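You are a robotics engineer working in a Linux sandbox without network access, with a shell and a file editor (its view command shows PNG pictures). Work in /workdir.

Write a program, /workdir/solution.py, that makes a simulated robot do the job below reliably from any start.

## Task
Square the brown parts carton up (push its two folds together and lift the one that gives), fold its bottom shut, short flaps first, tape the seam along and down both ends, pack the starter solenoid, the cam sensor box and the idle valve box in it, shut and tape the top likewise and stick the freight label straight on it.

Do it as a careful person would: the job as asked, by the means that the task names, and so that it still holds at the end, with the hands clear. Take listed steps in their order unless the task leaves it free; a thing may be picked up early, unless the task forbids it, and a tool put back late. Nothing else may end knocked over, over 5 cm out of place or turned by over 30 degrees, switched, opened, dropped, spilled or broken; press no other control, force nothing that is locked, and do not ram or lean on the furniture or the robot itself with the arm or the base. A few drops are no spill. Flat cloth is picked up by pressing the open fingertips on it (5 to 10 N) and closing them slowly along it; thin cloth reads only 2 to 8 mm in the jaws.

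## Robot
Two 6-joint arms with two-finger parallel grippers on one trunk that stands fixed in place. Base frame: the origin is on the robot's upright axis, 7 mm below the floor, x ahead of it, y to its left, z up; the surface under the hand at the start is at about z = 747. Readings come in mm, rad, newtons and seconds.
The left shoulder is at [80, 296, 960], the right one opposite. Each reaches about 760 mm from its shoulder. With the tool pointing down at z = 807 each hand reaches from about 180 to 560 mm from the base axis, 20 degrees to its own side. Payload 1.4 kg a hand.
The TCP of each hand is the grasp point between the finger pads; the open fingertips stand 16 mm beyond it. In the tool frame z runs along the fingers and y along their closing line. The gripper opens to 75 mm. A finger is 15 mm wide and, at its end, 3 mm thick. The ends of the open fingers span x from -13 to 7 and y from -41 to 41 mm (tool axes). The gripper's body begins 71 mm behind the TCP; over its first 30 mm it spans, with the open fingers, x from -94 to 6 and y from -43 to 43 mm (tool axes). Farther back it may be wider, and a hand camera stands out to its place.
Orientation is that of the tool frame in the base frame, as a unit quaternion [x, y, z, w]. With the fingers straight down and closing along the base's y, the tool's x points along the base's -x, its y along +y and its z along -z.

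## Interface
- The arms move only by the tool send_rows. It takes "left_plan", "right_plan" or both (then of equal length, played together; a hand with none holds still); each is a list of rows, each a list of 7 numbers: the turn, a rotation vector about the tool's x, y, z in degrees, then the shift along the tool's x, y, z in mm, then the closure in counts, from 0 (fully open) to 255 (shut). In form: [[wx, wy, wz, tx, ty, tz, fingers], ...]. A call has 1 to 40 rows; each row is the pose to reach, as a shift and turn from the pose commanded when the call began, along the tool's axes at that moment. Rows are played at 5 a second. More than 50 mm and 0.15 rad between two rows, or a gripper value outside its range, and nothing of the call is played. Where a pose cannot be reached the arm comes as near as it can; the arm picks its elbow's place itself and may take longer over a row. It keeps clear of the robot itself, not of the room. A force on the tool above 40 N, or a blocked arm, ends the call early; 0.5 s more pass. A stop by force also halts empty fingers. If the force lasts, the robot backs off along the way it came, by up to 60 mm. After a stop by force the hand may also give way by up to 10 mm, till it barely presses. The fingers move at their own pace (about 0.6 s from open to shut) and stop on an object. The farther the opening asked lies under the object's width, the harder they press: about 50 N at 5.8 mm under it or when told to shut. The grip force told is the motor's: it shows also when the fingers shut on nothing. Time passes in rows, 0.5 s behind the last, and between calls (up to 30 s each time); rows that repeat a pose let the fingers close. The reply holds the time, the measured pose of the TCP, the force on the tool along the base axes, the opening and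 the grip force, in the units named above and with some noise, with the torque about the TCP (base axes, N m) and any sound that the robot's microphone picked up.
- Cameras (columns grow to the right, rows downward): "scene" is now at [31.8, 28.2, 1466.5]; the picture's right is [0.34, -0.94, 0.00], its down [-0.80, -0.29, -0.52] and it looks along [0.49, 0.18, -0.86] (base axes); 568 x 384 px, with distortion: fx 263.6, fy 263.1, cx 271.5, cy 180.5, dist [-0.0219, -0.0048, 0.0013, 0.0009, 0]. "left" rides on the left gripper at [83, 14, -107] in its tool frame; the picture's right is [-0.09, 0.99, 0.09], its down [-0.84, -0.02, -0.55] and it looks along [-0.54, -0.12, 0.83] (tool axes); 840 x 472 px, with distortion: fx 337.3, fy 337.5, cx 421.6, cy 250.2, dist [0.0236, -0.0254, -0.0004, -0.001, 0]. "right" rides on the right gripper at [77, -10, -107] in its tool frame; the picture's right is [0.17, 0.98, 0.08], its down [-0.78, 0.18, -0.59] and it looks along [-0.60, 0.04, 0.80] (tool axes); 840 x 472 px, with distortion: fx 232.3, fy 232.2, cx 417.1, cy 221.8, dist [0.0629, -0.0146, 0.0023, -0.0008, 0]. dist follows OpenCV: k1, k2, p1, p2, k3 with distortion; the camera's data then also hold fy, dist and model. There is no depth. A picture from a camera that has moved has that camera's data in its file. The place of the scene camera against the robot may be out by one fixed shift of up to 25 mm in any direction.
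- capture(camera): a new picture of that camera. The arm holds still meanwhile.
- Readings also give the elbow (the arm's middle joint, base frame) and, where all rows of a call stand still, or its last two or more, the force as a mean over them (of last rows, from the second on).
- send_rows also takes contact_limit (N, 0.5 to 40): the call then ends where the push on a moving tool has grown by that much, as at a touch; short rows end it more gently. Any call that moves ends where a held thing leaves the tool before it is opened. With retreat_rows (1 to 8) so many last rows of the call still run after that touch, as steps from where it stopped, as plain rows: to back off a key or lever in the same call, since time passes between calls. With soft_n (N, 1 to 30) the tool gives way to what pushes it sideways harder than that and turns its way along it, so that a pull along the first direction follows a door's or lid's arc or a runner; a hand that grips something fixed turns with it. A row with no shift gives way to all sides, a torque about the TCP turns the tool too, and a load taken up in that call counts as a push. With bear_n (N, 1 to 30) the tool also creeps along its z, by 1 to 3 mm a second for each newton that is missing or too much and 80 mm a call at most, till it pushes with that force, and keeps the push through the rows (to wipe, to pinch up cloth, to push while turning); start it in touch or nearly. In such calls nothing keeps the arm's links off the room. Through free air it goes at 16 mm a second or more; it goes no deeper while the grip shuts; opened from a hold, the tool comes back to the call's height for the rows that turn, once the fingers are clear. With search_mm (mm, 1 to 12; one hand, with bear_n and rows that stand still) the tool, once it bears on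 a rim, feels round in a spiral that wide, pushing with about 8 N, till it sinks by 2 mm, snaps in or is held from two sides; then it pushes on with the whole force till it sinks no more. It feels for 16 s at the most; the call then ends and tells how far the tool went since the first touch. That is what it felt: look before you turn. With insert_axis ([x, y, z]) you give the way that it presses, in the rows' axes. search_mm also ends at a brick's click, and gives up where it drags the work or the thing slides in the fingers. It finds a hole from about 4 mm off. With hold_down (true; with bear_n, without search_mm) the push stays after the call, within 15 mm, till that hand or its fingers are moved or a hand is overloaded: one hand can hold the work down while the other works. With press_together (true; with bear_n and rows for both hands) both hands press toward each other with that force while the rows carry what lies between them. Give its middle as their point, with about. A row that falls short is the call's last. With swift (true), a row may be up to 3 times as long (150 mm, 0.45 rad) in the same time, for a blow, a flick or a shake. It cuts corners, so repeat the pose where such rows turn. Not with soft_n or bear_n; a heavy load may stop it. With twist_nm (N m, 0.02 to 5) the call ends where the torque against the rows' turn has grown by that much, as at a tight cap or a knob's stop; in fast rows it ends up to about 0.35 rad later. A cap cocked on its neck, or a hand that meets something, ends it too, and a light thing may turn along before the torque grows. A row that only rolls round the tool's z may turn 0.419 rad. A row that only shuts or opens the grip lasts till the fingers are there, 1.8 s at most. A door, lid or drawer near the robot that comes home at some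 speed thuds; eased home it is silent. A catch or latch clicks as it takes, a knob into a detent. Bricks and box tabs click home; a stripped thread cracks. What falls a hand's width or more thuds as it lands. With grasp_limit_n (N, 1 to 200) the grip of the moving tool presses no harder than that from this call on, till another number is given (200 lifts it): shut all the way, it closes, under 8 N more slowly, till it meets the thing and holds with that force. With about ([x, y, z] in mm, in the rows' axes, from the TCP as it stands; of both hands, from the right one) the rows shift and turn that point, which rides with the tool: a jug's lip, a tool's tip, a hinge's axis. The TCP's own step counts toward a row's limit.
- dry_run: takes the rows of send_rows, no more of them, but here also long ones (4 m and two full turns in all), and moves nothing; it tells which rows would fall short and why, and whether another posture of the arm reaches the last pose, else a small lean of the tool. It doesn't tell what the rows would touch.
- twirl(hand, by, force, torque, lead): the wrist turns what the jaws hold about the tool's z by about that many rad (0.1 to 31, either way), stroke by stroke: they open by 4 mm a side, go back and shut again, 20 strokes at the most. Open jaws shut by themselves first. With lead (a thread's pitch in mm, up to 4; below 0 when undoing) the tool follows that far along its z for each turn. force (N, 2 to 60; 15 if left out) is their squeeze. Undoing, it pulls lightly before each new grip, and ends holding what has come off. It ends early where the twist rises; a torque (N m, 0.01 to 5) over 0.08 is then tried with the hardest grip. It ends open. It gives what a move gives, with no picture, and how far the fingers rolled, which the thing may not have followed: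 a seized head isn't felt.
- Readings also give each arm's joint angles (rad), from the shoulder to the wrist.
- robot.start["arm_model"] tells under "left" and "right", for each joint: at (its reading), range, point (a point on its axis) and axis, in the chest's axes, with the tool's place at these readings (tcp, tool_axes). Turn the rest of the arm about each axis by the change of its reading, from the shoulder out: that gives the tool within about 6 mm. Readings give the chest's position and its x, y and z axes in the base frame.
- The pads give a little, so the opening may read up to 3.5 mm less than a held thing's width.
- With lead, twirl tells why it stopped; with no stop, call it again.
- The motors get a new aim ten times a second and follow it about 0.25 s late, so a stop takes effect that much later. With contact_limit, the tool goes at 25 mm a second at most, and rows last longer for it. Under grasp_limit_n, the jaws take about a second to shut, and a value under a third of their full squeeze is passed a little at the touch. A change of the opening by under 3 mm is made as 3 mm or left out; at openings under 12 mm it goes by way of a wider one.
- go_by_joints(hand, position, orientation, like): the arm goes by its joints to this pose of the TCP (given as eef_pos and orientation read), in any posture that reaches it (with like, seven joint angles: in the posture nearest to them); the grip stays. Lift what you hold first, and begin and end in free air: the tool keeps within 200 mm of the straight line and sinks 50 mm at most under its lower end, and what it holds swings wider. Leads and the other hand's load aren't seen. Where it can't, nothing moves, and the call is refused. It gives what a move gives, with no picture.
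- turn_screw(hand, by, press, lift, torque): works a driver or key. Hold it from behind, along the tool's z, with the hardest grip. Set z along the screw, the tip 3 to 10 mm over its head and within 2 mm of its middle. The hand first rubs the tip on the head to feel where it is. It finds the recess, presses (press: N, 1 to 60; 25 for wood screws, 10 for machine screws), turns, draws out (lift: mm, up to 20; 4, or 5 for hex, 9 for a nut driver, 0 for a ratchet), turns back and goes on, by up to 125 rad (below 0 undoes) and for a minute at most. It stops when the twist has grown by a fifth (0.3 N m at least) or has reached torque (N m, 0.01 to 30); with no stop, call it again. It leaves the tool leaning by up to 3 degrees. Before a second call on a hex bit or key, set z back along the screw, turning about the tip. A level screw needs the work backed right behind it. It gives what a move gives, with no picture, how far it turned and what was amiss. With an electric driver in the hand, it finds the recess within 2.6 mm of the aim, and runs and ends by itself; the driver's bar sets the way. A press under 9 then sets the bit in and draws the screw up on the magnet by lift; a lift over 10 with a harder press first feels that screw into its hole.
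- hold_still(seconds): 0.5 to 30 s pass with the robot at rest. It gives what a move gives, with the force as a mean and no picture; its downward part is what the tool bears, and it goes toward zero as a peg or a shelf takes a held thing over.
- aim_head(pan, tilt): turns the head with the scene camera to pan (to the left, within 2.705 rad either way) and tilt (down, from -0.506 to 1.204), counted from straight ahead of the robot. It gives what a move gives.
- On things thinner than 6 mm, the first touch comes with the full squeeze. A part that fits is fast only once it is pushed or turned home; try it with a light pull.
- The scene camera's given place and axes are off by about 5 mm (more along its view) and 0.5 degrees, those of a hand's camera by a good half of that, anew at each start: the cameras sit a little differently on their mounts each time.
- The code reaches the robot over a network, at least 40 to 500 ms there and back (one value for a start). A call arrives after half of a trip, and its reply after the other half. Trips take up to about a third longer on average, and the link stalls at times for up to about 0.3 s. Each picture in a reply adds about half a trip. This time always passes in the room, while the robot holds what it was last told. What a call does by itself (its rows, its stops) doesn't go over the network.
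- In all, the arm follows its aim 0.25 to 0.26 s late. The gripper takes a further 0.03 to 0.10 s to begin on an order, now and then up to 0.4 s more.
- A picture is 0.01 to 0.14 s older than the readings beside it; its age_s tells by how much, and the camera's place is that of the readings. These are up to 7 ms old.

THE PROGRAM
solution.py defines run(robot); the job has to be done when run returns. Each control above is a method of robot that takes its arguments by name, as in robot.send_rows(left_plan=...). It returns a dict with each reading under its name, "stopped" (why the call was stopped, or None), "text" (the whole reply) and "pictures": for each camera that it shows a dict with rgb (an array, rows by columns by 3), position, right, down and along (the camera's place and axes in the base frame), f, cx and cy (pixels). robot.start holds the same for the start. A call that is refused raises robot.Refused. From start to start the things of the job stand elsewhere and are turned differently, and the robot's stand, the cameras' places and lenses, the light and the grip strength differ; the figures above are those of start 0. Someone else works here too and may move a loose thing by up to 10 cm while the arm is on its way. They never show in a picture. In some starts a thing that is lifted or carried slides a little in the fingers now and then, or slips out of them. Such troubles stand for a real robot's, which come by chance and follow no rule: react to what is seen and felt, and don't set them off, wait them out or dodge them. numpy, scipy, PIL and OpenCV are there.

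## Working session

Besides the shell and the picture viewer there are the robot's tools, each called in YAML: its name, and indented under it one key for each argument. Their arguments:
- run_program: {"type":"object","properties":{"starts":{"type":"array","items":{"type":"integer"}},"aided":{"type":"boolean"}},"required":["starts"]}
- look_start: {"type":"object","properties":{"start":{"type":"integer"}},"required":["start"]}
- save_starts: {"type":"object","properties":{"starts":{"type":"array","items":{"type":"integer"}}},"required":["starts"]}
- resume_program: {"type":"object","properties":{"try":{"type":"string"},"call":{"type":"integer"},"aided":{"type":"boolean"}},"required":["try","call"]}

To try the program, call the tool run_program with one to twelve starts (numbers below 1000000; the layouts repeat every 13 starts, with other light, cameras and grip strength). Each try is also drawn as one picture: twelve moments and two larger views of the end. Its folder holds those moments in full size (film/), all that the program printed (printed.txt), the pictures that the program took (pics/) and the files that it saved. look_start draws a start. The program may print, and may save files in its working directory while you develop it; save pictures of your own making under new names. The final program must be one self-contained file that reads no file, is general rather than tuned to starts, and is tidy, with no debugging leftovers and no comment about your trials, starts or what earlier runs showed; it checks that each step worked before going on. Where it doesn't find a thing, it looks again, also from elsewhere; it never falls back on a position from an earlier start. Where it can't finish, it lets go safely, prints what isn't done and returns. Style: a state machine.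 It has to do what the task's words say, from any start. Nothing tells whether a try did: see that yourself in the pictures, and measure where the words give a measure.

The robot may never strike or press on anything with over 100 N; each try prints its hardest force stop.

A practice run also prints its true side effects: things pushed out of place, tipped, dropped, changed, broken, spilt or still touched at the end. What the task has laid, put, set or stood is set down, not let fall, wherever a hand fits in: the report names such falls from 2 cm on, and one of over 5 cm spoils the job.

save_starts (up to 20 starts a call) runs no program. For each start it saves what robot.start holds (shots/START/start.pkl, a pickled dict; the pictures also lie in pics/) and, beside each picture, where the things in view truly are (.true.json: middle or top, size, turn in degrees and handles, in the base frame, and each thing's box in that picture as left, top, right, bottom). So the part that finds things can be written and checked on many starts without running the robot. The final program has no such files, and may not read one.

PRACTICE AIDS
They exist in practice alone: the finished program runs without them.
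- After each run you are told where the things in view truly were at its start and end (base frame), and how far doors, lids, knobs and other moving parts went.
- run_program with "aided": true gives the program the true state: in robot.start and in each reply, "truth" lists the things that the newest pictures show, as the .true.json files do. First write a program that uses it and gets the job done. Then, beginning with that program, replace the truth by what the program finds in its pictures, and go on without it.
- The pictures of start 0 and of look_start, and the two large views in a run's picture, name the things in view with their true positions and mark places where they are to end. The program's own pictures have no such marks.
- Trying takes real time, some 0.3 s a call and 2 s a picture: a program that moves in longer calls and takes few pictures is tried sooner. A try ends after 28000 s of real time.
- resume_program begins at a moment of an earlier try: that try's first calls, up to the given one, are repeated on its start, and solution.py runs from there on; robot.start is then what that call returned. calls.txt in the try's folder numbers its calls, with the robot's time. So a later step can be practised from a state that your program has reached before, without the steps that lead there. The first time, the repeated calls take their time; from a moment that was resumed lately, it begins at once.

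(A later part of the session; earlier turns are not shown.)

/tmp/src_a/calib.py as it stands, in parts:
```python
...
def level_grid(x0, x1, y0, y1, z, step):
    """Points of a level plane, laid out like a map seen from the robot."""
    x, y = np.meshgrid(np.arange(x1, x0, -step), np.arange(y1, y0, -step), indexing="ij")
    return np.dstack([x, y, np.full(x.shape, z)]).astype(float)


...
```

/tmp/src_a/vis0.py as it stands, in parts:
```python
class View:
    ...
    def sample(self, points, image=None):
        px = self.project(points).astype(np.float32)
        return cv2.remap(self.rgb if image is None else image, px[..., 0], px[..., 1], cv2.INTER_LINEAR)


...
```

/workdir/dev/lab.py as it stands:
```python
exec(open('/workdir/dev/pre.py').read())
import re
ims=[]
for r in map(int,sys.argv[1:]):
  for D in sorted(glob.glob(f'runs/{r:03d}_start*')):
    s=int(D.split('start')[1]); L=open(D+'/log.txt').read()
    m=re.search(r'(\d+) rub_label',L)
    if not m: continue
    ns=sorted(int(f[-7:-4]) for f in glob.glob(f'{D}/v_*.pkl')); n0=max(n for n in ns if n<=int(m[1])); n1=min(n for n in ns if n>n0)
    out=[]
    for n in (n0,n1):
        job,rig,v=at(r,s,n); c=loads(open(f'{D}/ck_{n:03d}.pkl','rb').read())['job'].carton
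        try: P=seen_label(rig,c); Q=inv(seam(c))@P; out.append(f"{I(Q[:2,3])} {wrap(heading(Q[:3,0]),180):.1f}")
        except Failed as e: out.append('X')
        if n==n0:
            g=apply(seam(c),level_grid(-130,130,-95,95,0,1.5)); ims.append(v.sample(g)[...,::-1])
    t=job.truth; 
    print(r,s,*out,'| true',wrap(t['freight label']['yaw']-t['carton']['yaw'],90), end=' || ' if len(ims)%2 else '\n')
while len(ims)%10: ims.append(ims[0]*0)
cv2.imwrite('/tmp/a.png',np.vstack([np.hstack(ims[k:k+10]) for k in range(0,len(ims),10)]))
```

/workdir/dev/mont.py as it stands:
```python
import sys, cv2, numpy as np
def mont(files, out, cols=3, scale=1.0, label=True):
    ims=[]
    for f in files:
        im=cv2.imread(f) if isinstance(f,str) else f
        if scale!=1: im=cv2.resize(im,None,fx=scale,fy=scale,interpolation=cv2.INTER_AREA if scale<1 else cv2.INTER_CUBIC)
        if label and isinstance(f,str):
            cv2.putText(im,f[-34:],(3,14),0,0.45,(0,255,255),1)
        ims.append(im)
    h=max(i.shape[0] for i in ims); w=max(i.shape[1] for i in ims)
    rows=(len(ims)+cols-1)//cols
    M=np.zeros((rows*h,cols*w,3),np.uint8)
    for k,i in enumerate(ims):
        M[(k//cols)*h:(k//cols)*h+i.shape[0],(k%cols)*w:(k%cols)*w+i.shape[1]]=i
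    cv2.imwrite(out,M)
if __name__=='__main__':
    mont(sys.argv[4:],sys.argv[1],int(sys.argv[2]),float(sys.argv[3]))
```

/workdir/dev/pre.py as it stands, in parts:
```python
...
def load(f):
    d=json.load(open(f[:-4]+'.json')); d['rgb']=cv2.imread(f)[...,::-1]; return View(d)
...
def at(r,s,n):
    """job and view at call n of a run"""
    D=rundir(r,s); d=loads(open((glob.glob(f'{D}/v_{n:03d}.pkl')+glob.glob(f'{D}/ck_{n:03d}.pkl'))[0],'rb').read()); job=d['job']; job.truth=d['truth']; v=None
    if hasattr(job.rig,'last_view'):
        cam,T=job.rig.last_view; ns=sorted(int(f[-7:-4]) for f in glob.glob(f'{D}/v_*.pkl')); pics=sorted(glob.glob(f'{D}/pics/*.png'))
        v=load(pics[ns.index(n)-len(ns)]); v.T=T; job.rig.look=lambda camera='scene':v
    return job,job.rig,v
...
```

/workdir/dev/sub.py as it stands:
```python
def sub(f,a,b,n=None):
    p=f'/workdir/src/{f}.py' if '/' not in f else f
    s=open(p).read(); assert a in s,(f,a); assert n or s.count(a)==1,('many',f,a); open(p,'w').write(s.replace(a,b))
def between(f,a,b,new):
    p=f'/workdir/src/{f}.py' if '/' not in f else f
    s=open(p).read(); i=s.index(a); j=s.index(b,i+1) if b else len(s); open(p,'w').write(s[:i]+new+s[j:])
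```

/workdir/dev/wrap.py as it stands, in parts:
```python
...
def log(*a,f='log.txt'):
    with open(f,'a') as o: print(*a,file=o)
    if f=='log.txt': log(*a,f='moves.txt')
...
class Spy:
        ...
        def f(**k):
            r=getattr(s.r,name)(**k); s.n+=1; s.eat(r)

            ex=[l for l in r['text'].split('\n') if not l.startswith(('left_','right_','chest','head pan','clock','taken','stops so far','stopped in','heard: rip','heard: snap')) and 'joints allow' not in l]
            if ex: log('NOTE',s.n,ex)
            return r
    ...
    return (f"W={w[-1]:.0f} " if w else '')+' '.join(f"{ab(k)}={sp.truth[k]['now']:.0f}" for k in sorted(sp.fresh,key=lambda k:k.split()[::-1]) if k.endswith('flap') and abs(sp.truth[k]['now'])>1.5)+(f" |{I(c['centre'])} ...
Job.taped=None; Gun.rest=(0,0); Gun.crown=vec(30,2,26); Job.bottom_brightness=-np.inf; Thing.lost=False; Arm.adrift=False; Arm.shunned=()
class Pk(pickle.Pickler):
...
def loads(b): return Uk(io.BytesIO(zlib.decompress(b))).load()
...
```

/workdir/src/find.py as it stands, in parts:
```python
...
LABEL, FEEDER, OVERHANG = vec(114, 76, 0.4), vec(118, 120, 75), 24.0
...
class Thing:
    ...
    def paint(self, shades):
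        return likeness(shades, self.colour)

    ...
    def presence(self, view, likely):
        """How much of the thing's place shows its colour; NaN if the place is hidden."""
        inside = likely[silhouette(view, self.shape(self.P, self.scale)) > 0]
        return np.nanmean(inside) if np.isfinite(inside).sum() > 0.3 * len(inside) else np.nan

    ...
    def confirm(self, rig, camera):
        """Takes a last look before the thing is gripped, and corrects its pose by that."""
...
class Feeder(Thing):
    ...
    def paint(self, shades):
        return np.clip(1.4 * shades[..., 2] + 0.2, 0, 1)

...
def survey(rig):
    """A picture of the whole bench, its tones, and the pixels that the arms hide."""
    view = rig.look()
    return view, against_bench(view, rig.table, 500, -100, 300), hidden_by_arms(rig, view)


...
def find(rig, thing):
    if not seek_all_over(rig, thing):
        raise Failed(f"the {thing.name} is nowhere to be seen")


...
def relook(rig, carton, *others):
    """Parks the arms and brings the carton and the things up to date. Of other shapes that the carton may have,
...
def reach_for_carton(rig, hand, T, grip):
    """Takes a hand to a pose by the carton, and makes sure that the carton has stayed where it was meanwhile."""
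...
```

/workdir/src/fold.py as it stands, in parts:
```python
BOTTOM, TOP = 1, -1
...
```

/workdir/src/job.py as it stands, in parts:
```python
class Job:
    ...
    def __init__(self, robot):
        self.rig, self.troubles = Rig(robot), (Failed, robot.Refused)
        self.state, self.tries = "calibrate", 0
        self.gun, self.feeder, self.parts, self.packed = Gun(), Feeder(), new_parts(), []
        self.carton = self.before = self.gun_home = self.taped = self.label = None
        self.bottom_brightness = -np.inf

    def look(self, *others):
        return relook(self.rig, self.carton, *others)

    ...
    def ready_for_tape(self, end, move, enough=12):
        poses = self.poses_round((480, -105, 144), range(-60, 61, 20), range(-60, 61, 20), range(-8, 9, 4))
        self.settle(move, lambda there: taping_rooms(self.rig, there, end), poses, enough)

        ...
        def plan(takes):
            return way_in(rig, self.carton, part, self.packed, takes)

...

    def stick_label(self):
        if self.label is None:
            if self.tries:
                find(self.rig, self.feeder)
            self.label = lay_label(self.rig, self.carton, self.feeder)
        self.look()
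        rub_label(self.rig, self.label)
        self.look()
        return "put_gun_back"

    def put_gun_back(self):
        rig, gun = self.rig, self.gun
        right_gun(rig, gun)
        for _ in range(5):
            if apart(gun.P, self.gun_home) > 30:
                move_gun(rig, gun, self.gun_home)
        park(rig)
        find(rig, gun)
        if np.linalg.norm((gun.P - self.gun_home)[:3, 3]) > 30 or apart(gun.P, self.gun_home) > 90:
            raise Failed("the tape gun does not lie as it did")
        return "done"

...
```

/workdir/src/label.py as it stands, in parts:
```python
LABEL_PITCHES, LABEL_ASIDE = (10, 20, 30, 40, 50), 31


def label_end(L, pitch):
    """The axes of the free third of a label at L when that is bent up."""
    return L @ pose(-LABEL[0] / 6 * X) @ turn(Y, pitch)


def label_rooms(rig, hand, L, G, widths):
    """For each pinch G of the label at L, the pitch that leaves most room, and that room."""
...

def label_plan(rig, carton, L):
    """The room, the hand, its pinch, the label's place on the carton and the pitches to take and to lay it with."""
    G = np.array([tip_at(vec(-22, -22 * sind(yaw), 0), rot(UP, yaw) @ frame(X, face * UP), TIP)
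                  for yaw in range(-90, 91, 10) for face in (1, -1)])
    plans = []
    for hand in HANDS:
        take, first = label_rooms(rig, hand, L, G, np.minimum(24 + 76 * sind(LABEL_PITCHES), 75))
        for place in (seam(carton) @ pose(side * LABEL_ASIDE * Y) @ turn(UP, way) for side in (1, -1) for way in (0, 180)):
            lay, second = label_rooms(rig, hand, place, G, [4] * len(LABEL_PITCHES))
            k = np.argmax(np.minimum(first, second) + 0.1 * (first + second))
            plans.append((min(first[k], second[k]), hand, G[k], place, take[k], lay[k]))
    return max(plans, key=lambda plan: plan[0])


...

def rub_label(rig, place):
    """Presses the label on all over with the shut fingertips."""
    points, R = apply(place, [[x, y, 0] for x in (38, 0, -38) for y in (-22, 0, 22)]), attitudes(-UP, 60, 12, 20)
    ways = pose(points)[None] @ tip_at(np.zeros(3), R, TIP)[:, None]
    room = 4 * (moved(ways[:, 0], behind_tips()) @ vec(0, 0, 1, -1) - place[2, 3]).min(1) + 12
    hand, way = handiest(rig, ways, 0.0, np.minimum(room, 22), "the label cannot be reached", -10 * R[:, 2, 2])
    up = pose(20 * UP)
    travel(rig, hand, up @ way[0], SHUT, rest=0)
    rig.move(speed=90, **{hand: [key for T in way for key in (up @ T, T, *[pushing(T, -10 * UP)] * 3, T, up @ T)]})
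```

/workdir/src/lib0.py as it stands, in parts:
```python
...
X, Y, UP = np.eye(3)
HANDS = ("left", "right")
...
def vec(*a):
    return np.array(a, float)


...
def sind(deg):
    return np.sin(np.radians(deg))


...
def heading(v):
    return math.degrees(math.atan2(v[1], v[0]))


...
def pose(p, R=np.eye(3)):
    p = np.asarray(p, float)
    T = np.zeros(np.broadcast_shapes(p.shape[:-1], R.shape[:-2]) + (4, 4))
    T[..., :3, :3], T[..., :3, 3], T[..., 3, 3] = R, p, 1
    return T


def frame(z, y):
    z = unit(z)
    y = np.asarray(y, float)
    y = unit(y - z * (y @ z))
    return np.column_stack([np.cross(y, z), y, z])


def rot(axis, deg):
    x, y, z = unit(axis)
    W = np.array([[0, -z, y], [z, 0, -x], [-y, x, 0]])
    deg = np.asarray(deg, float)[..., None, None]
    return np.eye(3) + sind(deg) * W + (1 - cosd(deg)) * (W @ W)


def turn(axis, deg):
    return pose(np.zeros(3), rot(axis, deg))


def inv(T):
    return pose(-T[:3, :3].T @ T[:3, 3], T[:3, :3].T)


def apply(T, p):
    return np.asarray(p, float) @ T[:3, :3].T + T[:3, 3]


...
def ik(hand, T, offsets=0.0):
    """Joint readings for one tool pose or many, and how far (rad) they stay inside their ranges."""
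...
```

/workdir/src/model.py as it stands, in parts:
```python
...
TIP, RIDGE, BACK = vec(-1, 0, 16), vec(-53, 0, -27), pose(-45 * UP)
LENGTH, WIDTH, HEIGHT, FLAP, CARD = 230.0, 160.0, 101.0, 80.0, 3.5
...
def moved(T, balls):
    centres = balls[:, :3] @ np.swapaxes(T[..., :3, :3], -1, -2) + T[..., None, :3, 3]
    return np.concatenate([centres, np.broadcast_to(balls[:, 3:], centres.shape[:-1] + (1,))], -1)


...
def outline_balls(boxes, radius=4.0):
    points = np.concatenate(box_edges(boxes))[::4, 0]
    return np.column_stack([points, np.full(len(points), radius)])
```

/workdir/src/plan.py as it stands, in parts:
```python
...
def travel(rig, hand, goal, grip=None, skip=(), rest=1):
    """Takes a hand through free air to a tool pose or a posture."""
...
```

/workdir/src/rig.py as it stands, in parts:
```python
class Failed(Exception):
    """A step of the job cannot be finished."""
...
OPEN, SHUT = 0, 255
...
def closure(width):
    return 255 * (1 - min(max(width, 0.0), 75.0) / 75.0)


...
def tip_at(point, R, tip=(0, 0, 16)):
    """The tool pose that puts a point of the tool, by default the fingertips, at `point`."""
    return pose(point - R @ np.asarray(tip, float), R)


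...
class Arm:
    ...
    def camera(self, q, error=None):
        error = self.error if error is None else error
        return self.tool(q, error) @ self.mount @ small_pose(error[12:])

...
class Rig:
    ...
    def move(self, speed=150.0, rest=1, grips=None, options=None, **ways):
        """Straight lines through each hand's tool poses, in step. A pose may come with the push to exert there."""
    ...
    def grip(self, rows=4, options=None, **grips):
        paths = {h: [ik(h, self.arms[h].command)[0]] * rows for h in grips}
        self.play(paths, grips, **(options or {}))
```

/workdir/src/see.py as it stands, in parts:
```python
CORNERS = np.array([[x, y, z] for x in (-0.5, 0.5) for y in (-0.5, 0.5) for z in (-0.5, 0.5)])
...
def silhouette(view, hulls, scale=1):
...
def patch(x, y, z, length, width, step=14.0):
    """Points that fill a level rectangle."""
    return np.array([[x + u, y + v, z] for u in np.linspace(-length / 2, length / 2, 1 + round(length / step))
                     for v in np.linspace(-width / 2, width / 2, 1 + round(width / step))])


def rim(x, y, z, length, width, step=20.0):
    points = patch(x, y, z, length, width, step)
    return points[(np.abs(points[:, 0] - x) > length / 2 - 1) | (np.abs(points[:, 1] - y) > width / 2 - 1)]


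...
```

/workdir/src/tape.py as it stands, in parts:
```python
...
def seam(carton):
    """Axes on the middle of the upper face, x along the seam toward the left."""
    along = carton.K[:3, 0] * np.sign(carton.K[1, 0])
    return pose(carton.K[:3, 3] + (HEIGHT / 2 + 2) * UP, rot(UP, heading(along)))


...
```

View /tmp/a.png

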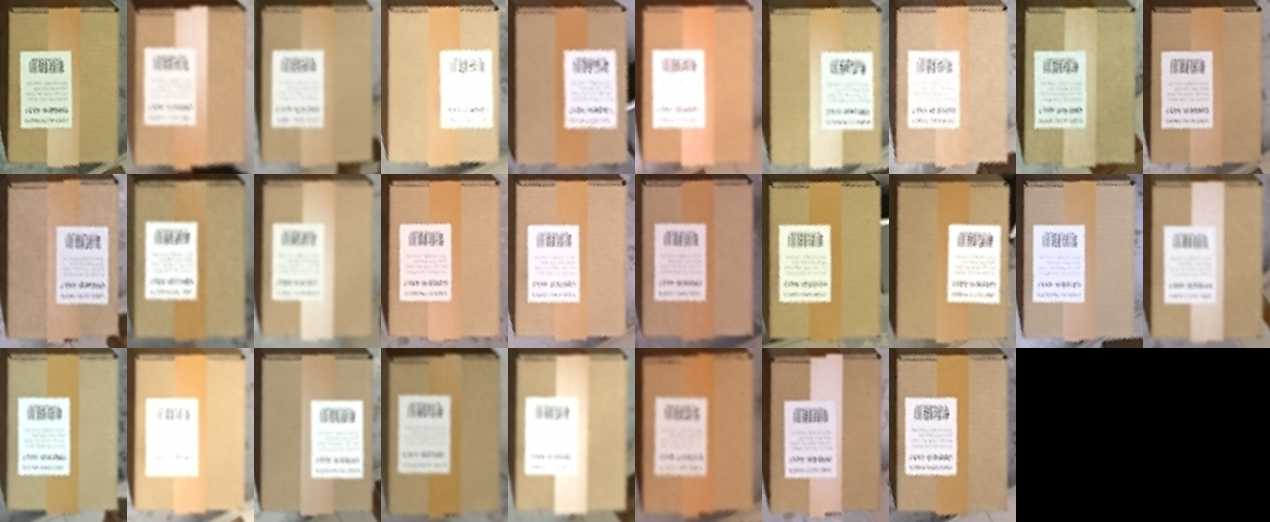

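```bash
cd /workdir && python3 - <<'E'
exec(open('/workdir/dev/sub.py').read())
between('label','def label_plan(','def rub_label(','''def label_plan(rig, carton, L, hands=HANDS, G=LABEL_PINCHES):
    """The room, the hand, its pinch, the label's place on the carton and the pitches to take and to lay it with."""
    plans = []
    for hand in hands:
        take, first = label_rooms(rig, hand, L, G, np.minimum(24 + 76 * sind(LABEL_PITCHES), 75))
        for place in (seam(carton) @ pose(side * LABEL_ASIDE * Y) @ turn(UP, way) for side in (1, -1) for way in (0, 180)):
            lay, second = label_rooms(rig, hand, place, G, [4] * len(LABEL_PITCHES))
            k = np.argmax(np.minimum(first, second) + 0.1 * (first + second))
            plans.append((min(first[k], second[k]), hand, G[k], place, take[k], lay[k]))
    return max(plans, key=lambda plan: plan[0])


def lay_label(rig, carton, feeder):
    """Peels the label off its feeder by its free end and lays it on the carton, along the seam."""
    room, hand, G, place, take, lay = label_plan(rig, carton, feeder.P)
    if room <= -3:
        raise Failed("the label is out of reach")
    travel(rig, hand, label_end(feeder.P, take) @ pose(-35 * X) @ G, closure(24 + 76 * sind(take)))
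    feeder.confirm(rig, "scene")
    T = label_end(feeder.P, take) @ G
    rig.move(speed=50, rest=2, **{hand: T})
    rig.grip(**{hand: SHUT})
    rig.move(speed=60, **{hand: pose(90 * UP) @ T})
    rig.arms[hand].take(moved(inv(G), outline_balls([(turn(Y, 18) @ pose(38 * X), (76, 76, 4))])))
    try:
        reach_for_carton(rig, hand, pose(90 * UP) @ label_end(place, lay) @ G, SHUT)
    except Failed:
        relook(rig, carton)
        *_, place, _, lay = label_plan(rig, carton, feeder.P, (hand,), G[None])
        travel(rig, hand, pose(90 * UP) @ label_end(place, lay) @ G)
    rig.arms[hand].take()
    view, shades, arms = survey(rig)
    if feeder.presence(view, np.where(arms, np.nan, feeder.paint(shades))) > 0.6 * feeder.plainness:
        raise Failed("the label has stayed on the feeder")
    feeder.plainness, T, ahead = 0.0, label_end(place, lay) @ G, place[:3, 0]
    rig.move(speed=45, rest=2, **{hand: [pose(60 * UP + 24 * ahead) @ T, pose(30 * UP + 8 * ahead) @ T, T]})
    rig.grip(**{hand: closure(14)})
    rig.move(speed=40, **{hand: [pose(-30 * ahead) @ T, pose(40 * UP - 45 * ahead) @ T]})


def seen_label(rig, carton):
    """The label's place: the pale patch on the carton's top. The tape may gleam as pale, so it counts by half."""
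    view, shades, _ = survey(rig)
    S, warmth = seam(carton), shades[..., :2].sum(-1)
    top, strip = (silhouette(view, [apply(S, CORNERS * (LENGTH, width, 0))]) > 0 for width in (WIDTH, 56))
    pale = np.where(strip, 0.5, top & (warmth < np.percentile(warmth[top & ~strip], 65) / 2)).astype(np.float32)
    marks = [(pale, 1, patch(0, 0, 0, *(LABEL[:2] - 4), 8)), (pale, -1, rim(0, 0, 0, *(LABEL[:2] + 10), 8))]
    x, y, z = S[:3, 3]
    score, (x, y, yaw) = search(view, z, (x - 80, x + 80, y - 80, y + 80), heading(S[:3, 0]) + np.arange(-40, 41, 2), marks)
    if score < 0.33:
        raise Failed("the label does not lie on the carton")
    return pose([x, y, z], rot(UP, yaw))


''')
sub('label','''LABEL_PITCHES, LABEL_ASIDE = (10, 20, 30, 40, 50), 31
''','''LABEL_PITCHES, LABEL_ASIDE = (10, 20, 30, 40, 50), 31
LABEL_PINCHES = np.array([tip_at(vec(-22, -22 * sind(yaw), 0), rot(UP, yaw) @ frame(X, face * UP), TIP)
                          for yaw in range(-90, 91, 10) for face in (1, -1)])
''')
between('job','    def stick_label(','    def put_gun_back(','''    def stick_label(self):
        rig, carton = self.rig, self.carton
        if not self.labelled:
            if self.tries:
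                find(rig, self.feeder)
                self.ready_for_tape(TOP, drag, 3)
            lay_label(rig, carton, self.feeder)
            self.labelled = True
        self.look()
        rub_label(rig, seen_label(rig, carton))
        self.look()
        if abs(seen_label(rig, carton)[:3, 0] @ carton.K[:3, 1]) > sind(9):
            raise Failed("the label is not straight")
        return "put_gun_back"

''')
sub('job','''        self.carton = self.before = self.gun_home = self.taped = self.label = None
        self.bottom_brightness = -np.inf''','''        self.carton = self.before = self.gun_home = self.taped = None
        self.bottom_brightness, self.labelled = -np.inf, False''')
E
sed -i 's/^Job.taped=None;/Job.taped=None; Job.labelled=False;/' dev/wrap.py
sed -i 's/^ims=\[\]/ims=[]\n_s=search\ndef search(*a):\n    r=_s(*a); print(round(r[0],2),end=" "); return r/' dev/lab.py
python3 dev/lab.py 99 103 105
python3 - <<'E'
exec(open('/workdir/dev/pre.py').read())
import re
_s=search
def search(*a):
    r=_s(*a); print(round(r[0],2),end=" "); return r
for r in (103,105):
  for D in sorted(glob.glob(f'runs/{r:03d}_start*')):
    s=int(D.split('start')[1]); m=re.search(r'(\d+) lay_label',open(D+'/log.txt').read())
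    if not m: continue
    n=max(n for n in (int(f[-7:-4]) for f in glob.glob(f'{D}/v_*.pkl')) if n<=int(m[1]))
    job,rig,v=at(r,s,n)
    try: seen_label(rig,job.carton); print('SEEN?')
    except Failed: pass
im=cv2.imread(sorted(glob.glob('runs/105_start104/film/*'))[-1]); print(im.shape, sorted(os.listdir('runs/105_start104/film'))[-4:])
E
```

```text
0.41 0.41 99 78 [-5 32] -2.0 [-5 32] -2.0 | true 2.0 || 0.45 0.45 99 80 [2 38] -2.0 [2 38] -2.0 | true 0.0
0.43 0.42 99 81 [-3 36] 0.0 [-3 36] 0.0 | true 0.0 || 0.45 0.45 99 82 [-3 -43] -2.0 [-3 -43] -2.0 | true 1.0
0.4 0.4 99 84 [-2 -34] 0.0 [-2 -34] 0.0 | true 0.0 || 0.42 0.43 99 85 [-2 38] 4.0 [-2 38] 4.0 | true 1.0
0.45 0.44 99 86 [-7 -42] 8.0 [-4 -39] 0.0 | true 0.0 || 0.42 0.42 99 87 [-4 32] 0.0 [-4 32] 0.0 | true 0.0
0.43 0.43 103 90 [-5 37] -4.0 [-3 34] 0.0 | true 1.0 || 0.44 0.44 103 91 [-4 32] 0.0 [-4 32] 0.0 | true 1.0
0.41 0.41 103 92 [-7 -30] -2.0 [-7 -31] -2.0 | true 0.0 || 0.43 0.43 103 93 [1 34] 0.0 [1 34] 0.0 | true 0.0
0.42 0.42 103 94 [-1 37] 6.0 [-1 37] -2.0 | true 0.0 || 0.42 0.42 103 95 [-1 34] 0.0 [-1 34] 0.0 | true 0.0
0.41 0.41 103 96 [-3 32] 4.0 [-3 32] 4.0 | true 1.0 || 0.42 0.42 103 97 [-2 32] 0.0 [-2 32] 0.0 | true 0.0
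0.44 0.44 103 98 [-3 38] 6.0 [-4 42] -10.0 | true 0.0 || 0.44 0.44 103 99 [-3 -37] 0.0 [-4 -42] -8.0 | true 0.0
0.44 0.44 105 100 [-3 38] 0.0 [-3 38] 0.0 | true 0.0 || 0.4 0.39 105 101 [-8 31] -2.0 [-5 34] -2.0 | true 0.0
0.42 0.42 105 102 [-1 32] 0.0 [-1 32] 0.0 | true 1.0 || 0.42 0.42 105 104 [-4 32] 0.0 [-4 32] 0.0 | true 1.0
0.42 0.41 105 105 [-6 -36] -4.0 [-9 -33] 4.0 | true 1.0 || 0.43 0.43 105 106 [2 34] -2.0 [2 34] -2.0 | true -1.0
0.43 0.43 105 107 [-3 34] 0.0 [-3 34] 0.0 | true 0.0 || 0.4 0.4 105 108 [-1 32] -4.0 [-1 32] -4.0 | true 0.0
0.39 0.39 105 88 [-6 28] 2.0 [-6 28] 2.0 | true 2.0 || 0.45 0.45 105 89 [-3 38] 0.0 [-3 38] 0.0 | true 0.0
0.29 0.29 0.29 0.28 0.29 0.29 0.29 0.28 0.28 0.3 0.28 0.28 0.29 0.29 0.29 0.29 0.29 0.28 0.28 0.29 (400, 640, 3) ['08_1089s.png', '09_1191s.png', '10_1221s.png', '11_1305s.png']
```

```bash
cd /workdir && python3 - <<'E'
exec(open('/workdir/dev/sub.py').read())
between('label','def seen_label(','def rub_label(','''def seen_label(rig, carton):
    """The label's place, from the pale patch that it makes beside the tape; the tape itself may gleam as pale."""
    view, shades, _ = survey(rig)
    grid = level_grid(10 - LENGTH / 2, LENGTH / 2 - 10, 30, WIDTH / 2 - 4, 0, 1.0)
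    for S in (seam(carton), seam(carton) @ turn(UP, 180)):
        warmth = view.sample(apply(S, grid), shades)[..., :2].sum(-1)
        widths = (warmth < np.percentile(warmth, 75) / 2).sum(1)
        rows = np.flatnonzero(widths > 10)[8:-8]
        if len(rows) > LABEL[0] / 2:
            along, edge = grid[rows, 0, 0], 30 + widths[rows]
            return S @ pose([along.mean(), edge.mean() - LABEL[1] / 2, 0], rot(UP, heading([1, np.polyfit(along, edge, 1)[0]])))
    raise Failed("the label does not lie on the carton")


''')
E
python3 dev/lab.py 99 103 105
python3 - <<'E'
exec(open('/workdir/dev/pre.py').read())
import re
for r in (103,105):
  for D in sorted(glob.glob(f'runs/{r:03d}_start*')):
    s=int(D.split('start')[1]); m=re.search(r'(\d+) lay_label',open(D+'/log.txt').read())
    if not m: continue
    n=max(n for n in (int(f[-7:-4]) for f in glob.glob(f'{D}/v_*.pkl')) if n<=int(m[1]))
    job,rig,v=at(r,s,n)
    try: seen_label(rig,job.carton); print('SEEN?')
    except Failed: print('-',end='')
E
ls crop pics | head -20; python3 - <<'E'
import cv2,glob
fs=sorted(glob.glob('/workdir/runs/105_start104/pics/*_left.png'))+sorted(glob.glob('/workdir/runs/105_start104/pics/*_right.png'))
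print(len(fs)); 
import numpy as np
ims=[cv2.putText(cv2.resize(cv2.imread(f),(210,118)),f.split('/')[-1][:5],(2,12),0,.45,(0,0,255)) for f in fs]
while len(ims)%7: ims.append(ims[0]*0)
cv2.imwrite('/tmp/a.png',np.vstack([np.hstack(ims[k:k+7]) for k in range(0,len(ims),7)]))
E
```

```text
99 78 [-4 27] 0.8 [-4 27] 0.7 | true 2.0 || 99 80 [0 33] 0.0 [0 33] -0.2 | true 0.0
99 81 [-2 32] -0.8 [-2 31] -0.9 | true 0.0 || 99 82 [-3 -35] 1.2 [-3 -35] 0.7 | true 1.0
99 84 [-3 -30] 1.3 [-3 -30] 0.6 | true 0.0 || 99 85 [-2 33] 0.1 [-2 33] 0.2 | true 1.0
99 86 [-5 -34] 0.8 [-5 -34] 0.4 | true 0.0 || 99 87 [-4 29] -0.2 [-4 29] -0.7 | true 0.0
103 90 [-4 31] 0.0 [-4 31] 0.0 | true 1.0 || 103 91 [-4 31] 0.2 [-4 31] 0.0 | true 1.0
103 92 [-7 -29] -0.2 [-7 -29] 0.0 | true 0.0 || 103 93 [0 31] -0.5 [0 31] -0.5 | true 0.0
103 94 [-1 31] -0.7 [-1 31] -1.0 | true 0.0 || 103 95 [-2 30] -0.0 [-2 30] 0.1 | true 0.0
103 96 [-4 28] 0.6 [-3 28] 0.7 | true 1.0 || 103 97 [-1 29] -0.2 [-2 29] -0.5 | true 0.0
103 98 [-4 33] 0.0 [-4 33] 0.0 | true 0.0 || 103 99 [-5 -35] -0.9 [-5 -35] -0.9 | true 0.0
105 100 [-4 32] -0.5 [-4 32] -0.4 | true 0.0 || 105 101 [-5 27] -0.0 [-6 28] 0.7 | true 0.0
105 102 [-2 31] 0.0 [-2 31] -0.2 | true 1.0 || 105 104 [-4 30] 0.0 [-4 30] -0.7 | true 1.0
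105 105 [-6 -31] 0.1 [-7 -31] 0.5 | true 1.0 || 105 106 [1 33] -0.8 [2 33] -0.6 | true -1.0
105 107 [-1 33] -0.6 [-1 33] -0.8 | true 0.0 || 105 108 [-2 29] -0.8 [-2 29] -1.2 | true 0.0
105 88 [-7 25] 0.6 [-6 24] 0.8 | true 2.0 || 105 89 [-2 34] 0.0 [-2 34] -0.3 | true 0.0
--------------------crop

pics:
34
```

View /tmp/a.png

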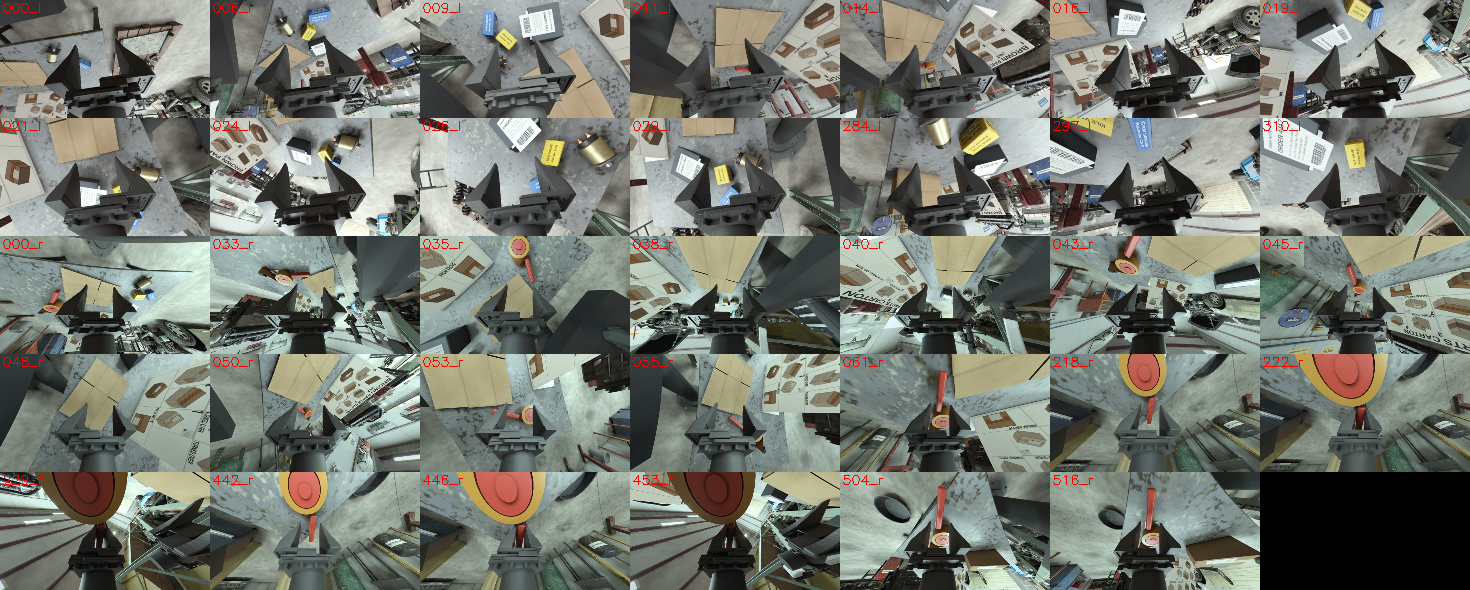

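```bash
cd /workdir && python3 - <<'E'
exec(open('/workdir/dev/pre.py').read())
job=loads(open('runs/105_start104/ck_046.pkl','rb').read())['job']; rig=job.rig
L=rig.things['leaflet'].P@turn(Y,20)
y,z=np.meshgrid(np.arange(220,-220,-0.65),np.arange(200,-5,-0.65)); g=apply(L,np.dstack([0*y,y,z]))
ims=[]
for f in ('048_right','055_right','014_left','050_right'):
    v=load(f'runs/105_start104/pics/{f}.png'); h=f[4:]; a=rig.arms[h]; v.T=a.camera(ik(h,v.T@inv(a.mount))[0]); ims.append(v.sample(g)[...,::-1])
cv2.imwrite('/tmp/a.png',np.vstack([np.hstack(ims[:2]),np.hstack(ims[2:])]))
E
```

```text
(no output)
```

View /tmp/a.png

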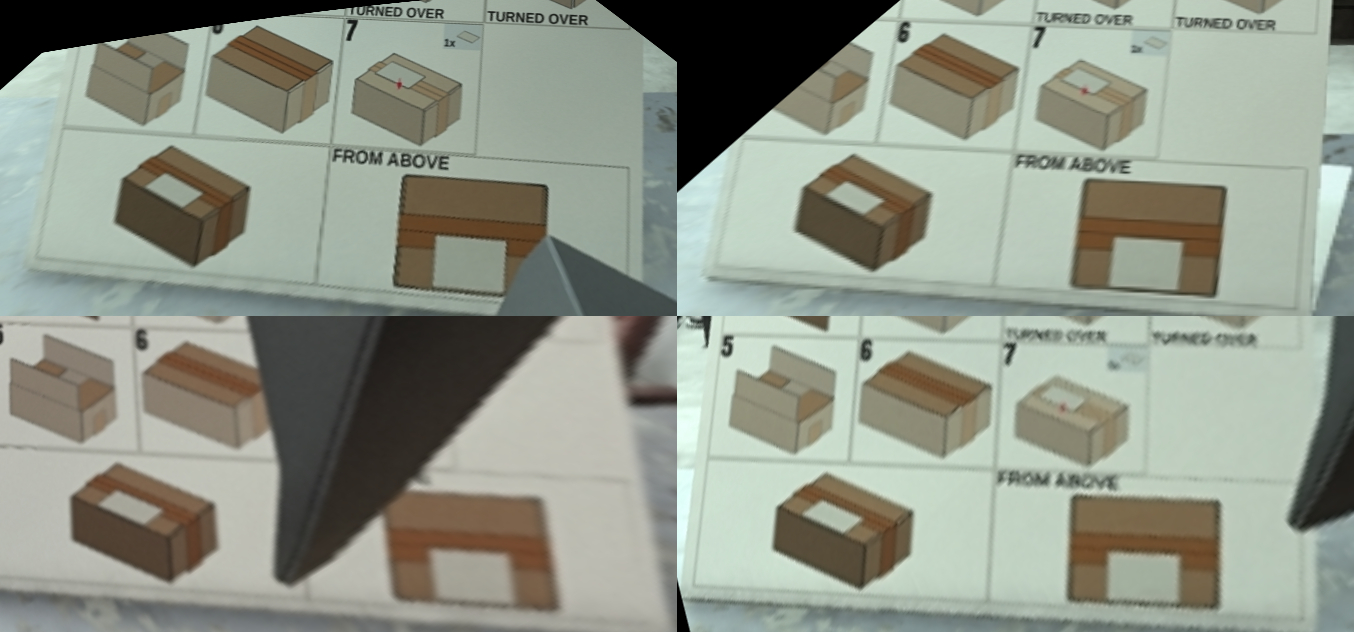

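```bash
cd /workdir && python3 - <<'E'
exec(open('/workdir/dev/sub.py').read())
between('label','        widths = (warmth','    raise Failed("the label does not lie','''        pale = warmth < np.percentile(warmth, 75) / 2
        lines = np.flatnonzero(np.abs(pale.sum(0) - LABEL[0]) < 30)
        if len(lines) > 12:
            aside, along = grid[0, lines, 1], grid[:, 0, 0] @ pale[:, lines] / pale.sum(0)[lines]
            yaw = heading([1, -np.polyfit(aside, along, 1)[0]])
            return S @ pose([along.mean(), aside.max() - LABEL[1] / 2, 0], rot(UP, yaw))
''')
sub('label','(10, 20, 30, 40, 50), 31','(10, 20, 30, 40, 50), 37')
E
python3 dev/lab.py 99 103 105; ./mk
```

```text
99 78 [-4 27] 0.1 [-4 27] -0.2 | true 2.0 || 99 80 [1 33] -0.8 [1 33] -0.5 | true 0.0
99 81 [-3 31] 1.0 [-3 31] 1.3 | true 0.0 || 99 82 [-3 -34] -0.9 [-3 -34] -0.6 | true 1.0
99 84 [-3 -29] -2.0 [-3 -29] -2.0 | true 0.0 || 99 85 [-3 33] -0.4 [-3 33] -1.1 | true 1.0
99 86 [-6 -34] -2.1 [-5 -33] -0.8 | true 0.0 || 99 87 [-3 29] -0.9 [-3 29] -1.7 | true 0.0
103 90 [-4 31] 0.1 [-4 31] 0.6 | true 1.0 || 103 91 [-4 31] -0.8 [-4 31] 0.6 | true 1.0
103 92 [-6 -29] -1.3 [-6 -29] -1.7 | true 0.0 || 103 93 [1 31] -0.6 [0 31] -0.2 | true 0.0
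103 94 [-1 30] 0.2 [-1 31] 2.3 | true 0.0 || 103 95 [-2 30] 0.1 [-2 30] -0.2 | true 0.0
103 96 [-4 28] 0.3 [-4 28] 0.4 | true 1.0 || 103 97 [-2 29] 0.5 [-2 29] 2.2 | true 0.0
103 98 [-4 33] -1.1 [-4 33] -0.4 | true 0.0 || 103 99 [-5 -34] -0.9 [-5 -34] -1.0 | true 0.0
105 100 [-4 31] -0.1 [-4 32] 1.7 | true 0.0 || 105 101 [-5 27] -1.1 [-5 27] -2.2 | true 0.0
105 102 [-2 31] -0.2 [-2 31] -0.3 | true 1.0 || 105 104 [-3 30] 0.2 [-3 30] 0.3 | true 1.0
105 105 [-7 -31] -1.6 [-7 -30] -0.6 | true 1.0 || 105 106 [1 32] 0.0 [1 32] -0.0 | true -1.0
105 107 [-1 32] -0.2 [-1 32] 0.3 | true 0.0 || 105 108 [-2 29] 1.1 [-2 28] -0.0 | true 0.0
105 88 [-6 24] -0.8 [-6 24] -0.2 | true 2.0 || 105 89 [-2 34] -1.6 [-2 33] -1.2 | true 0.0
```

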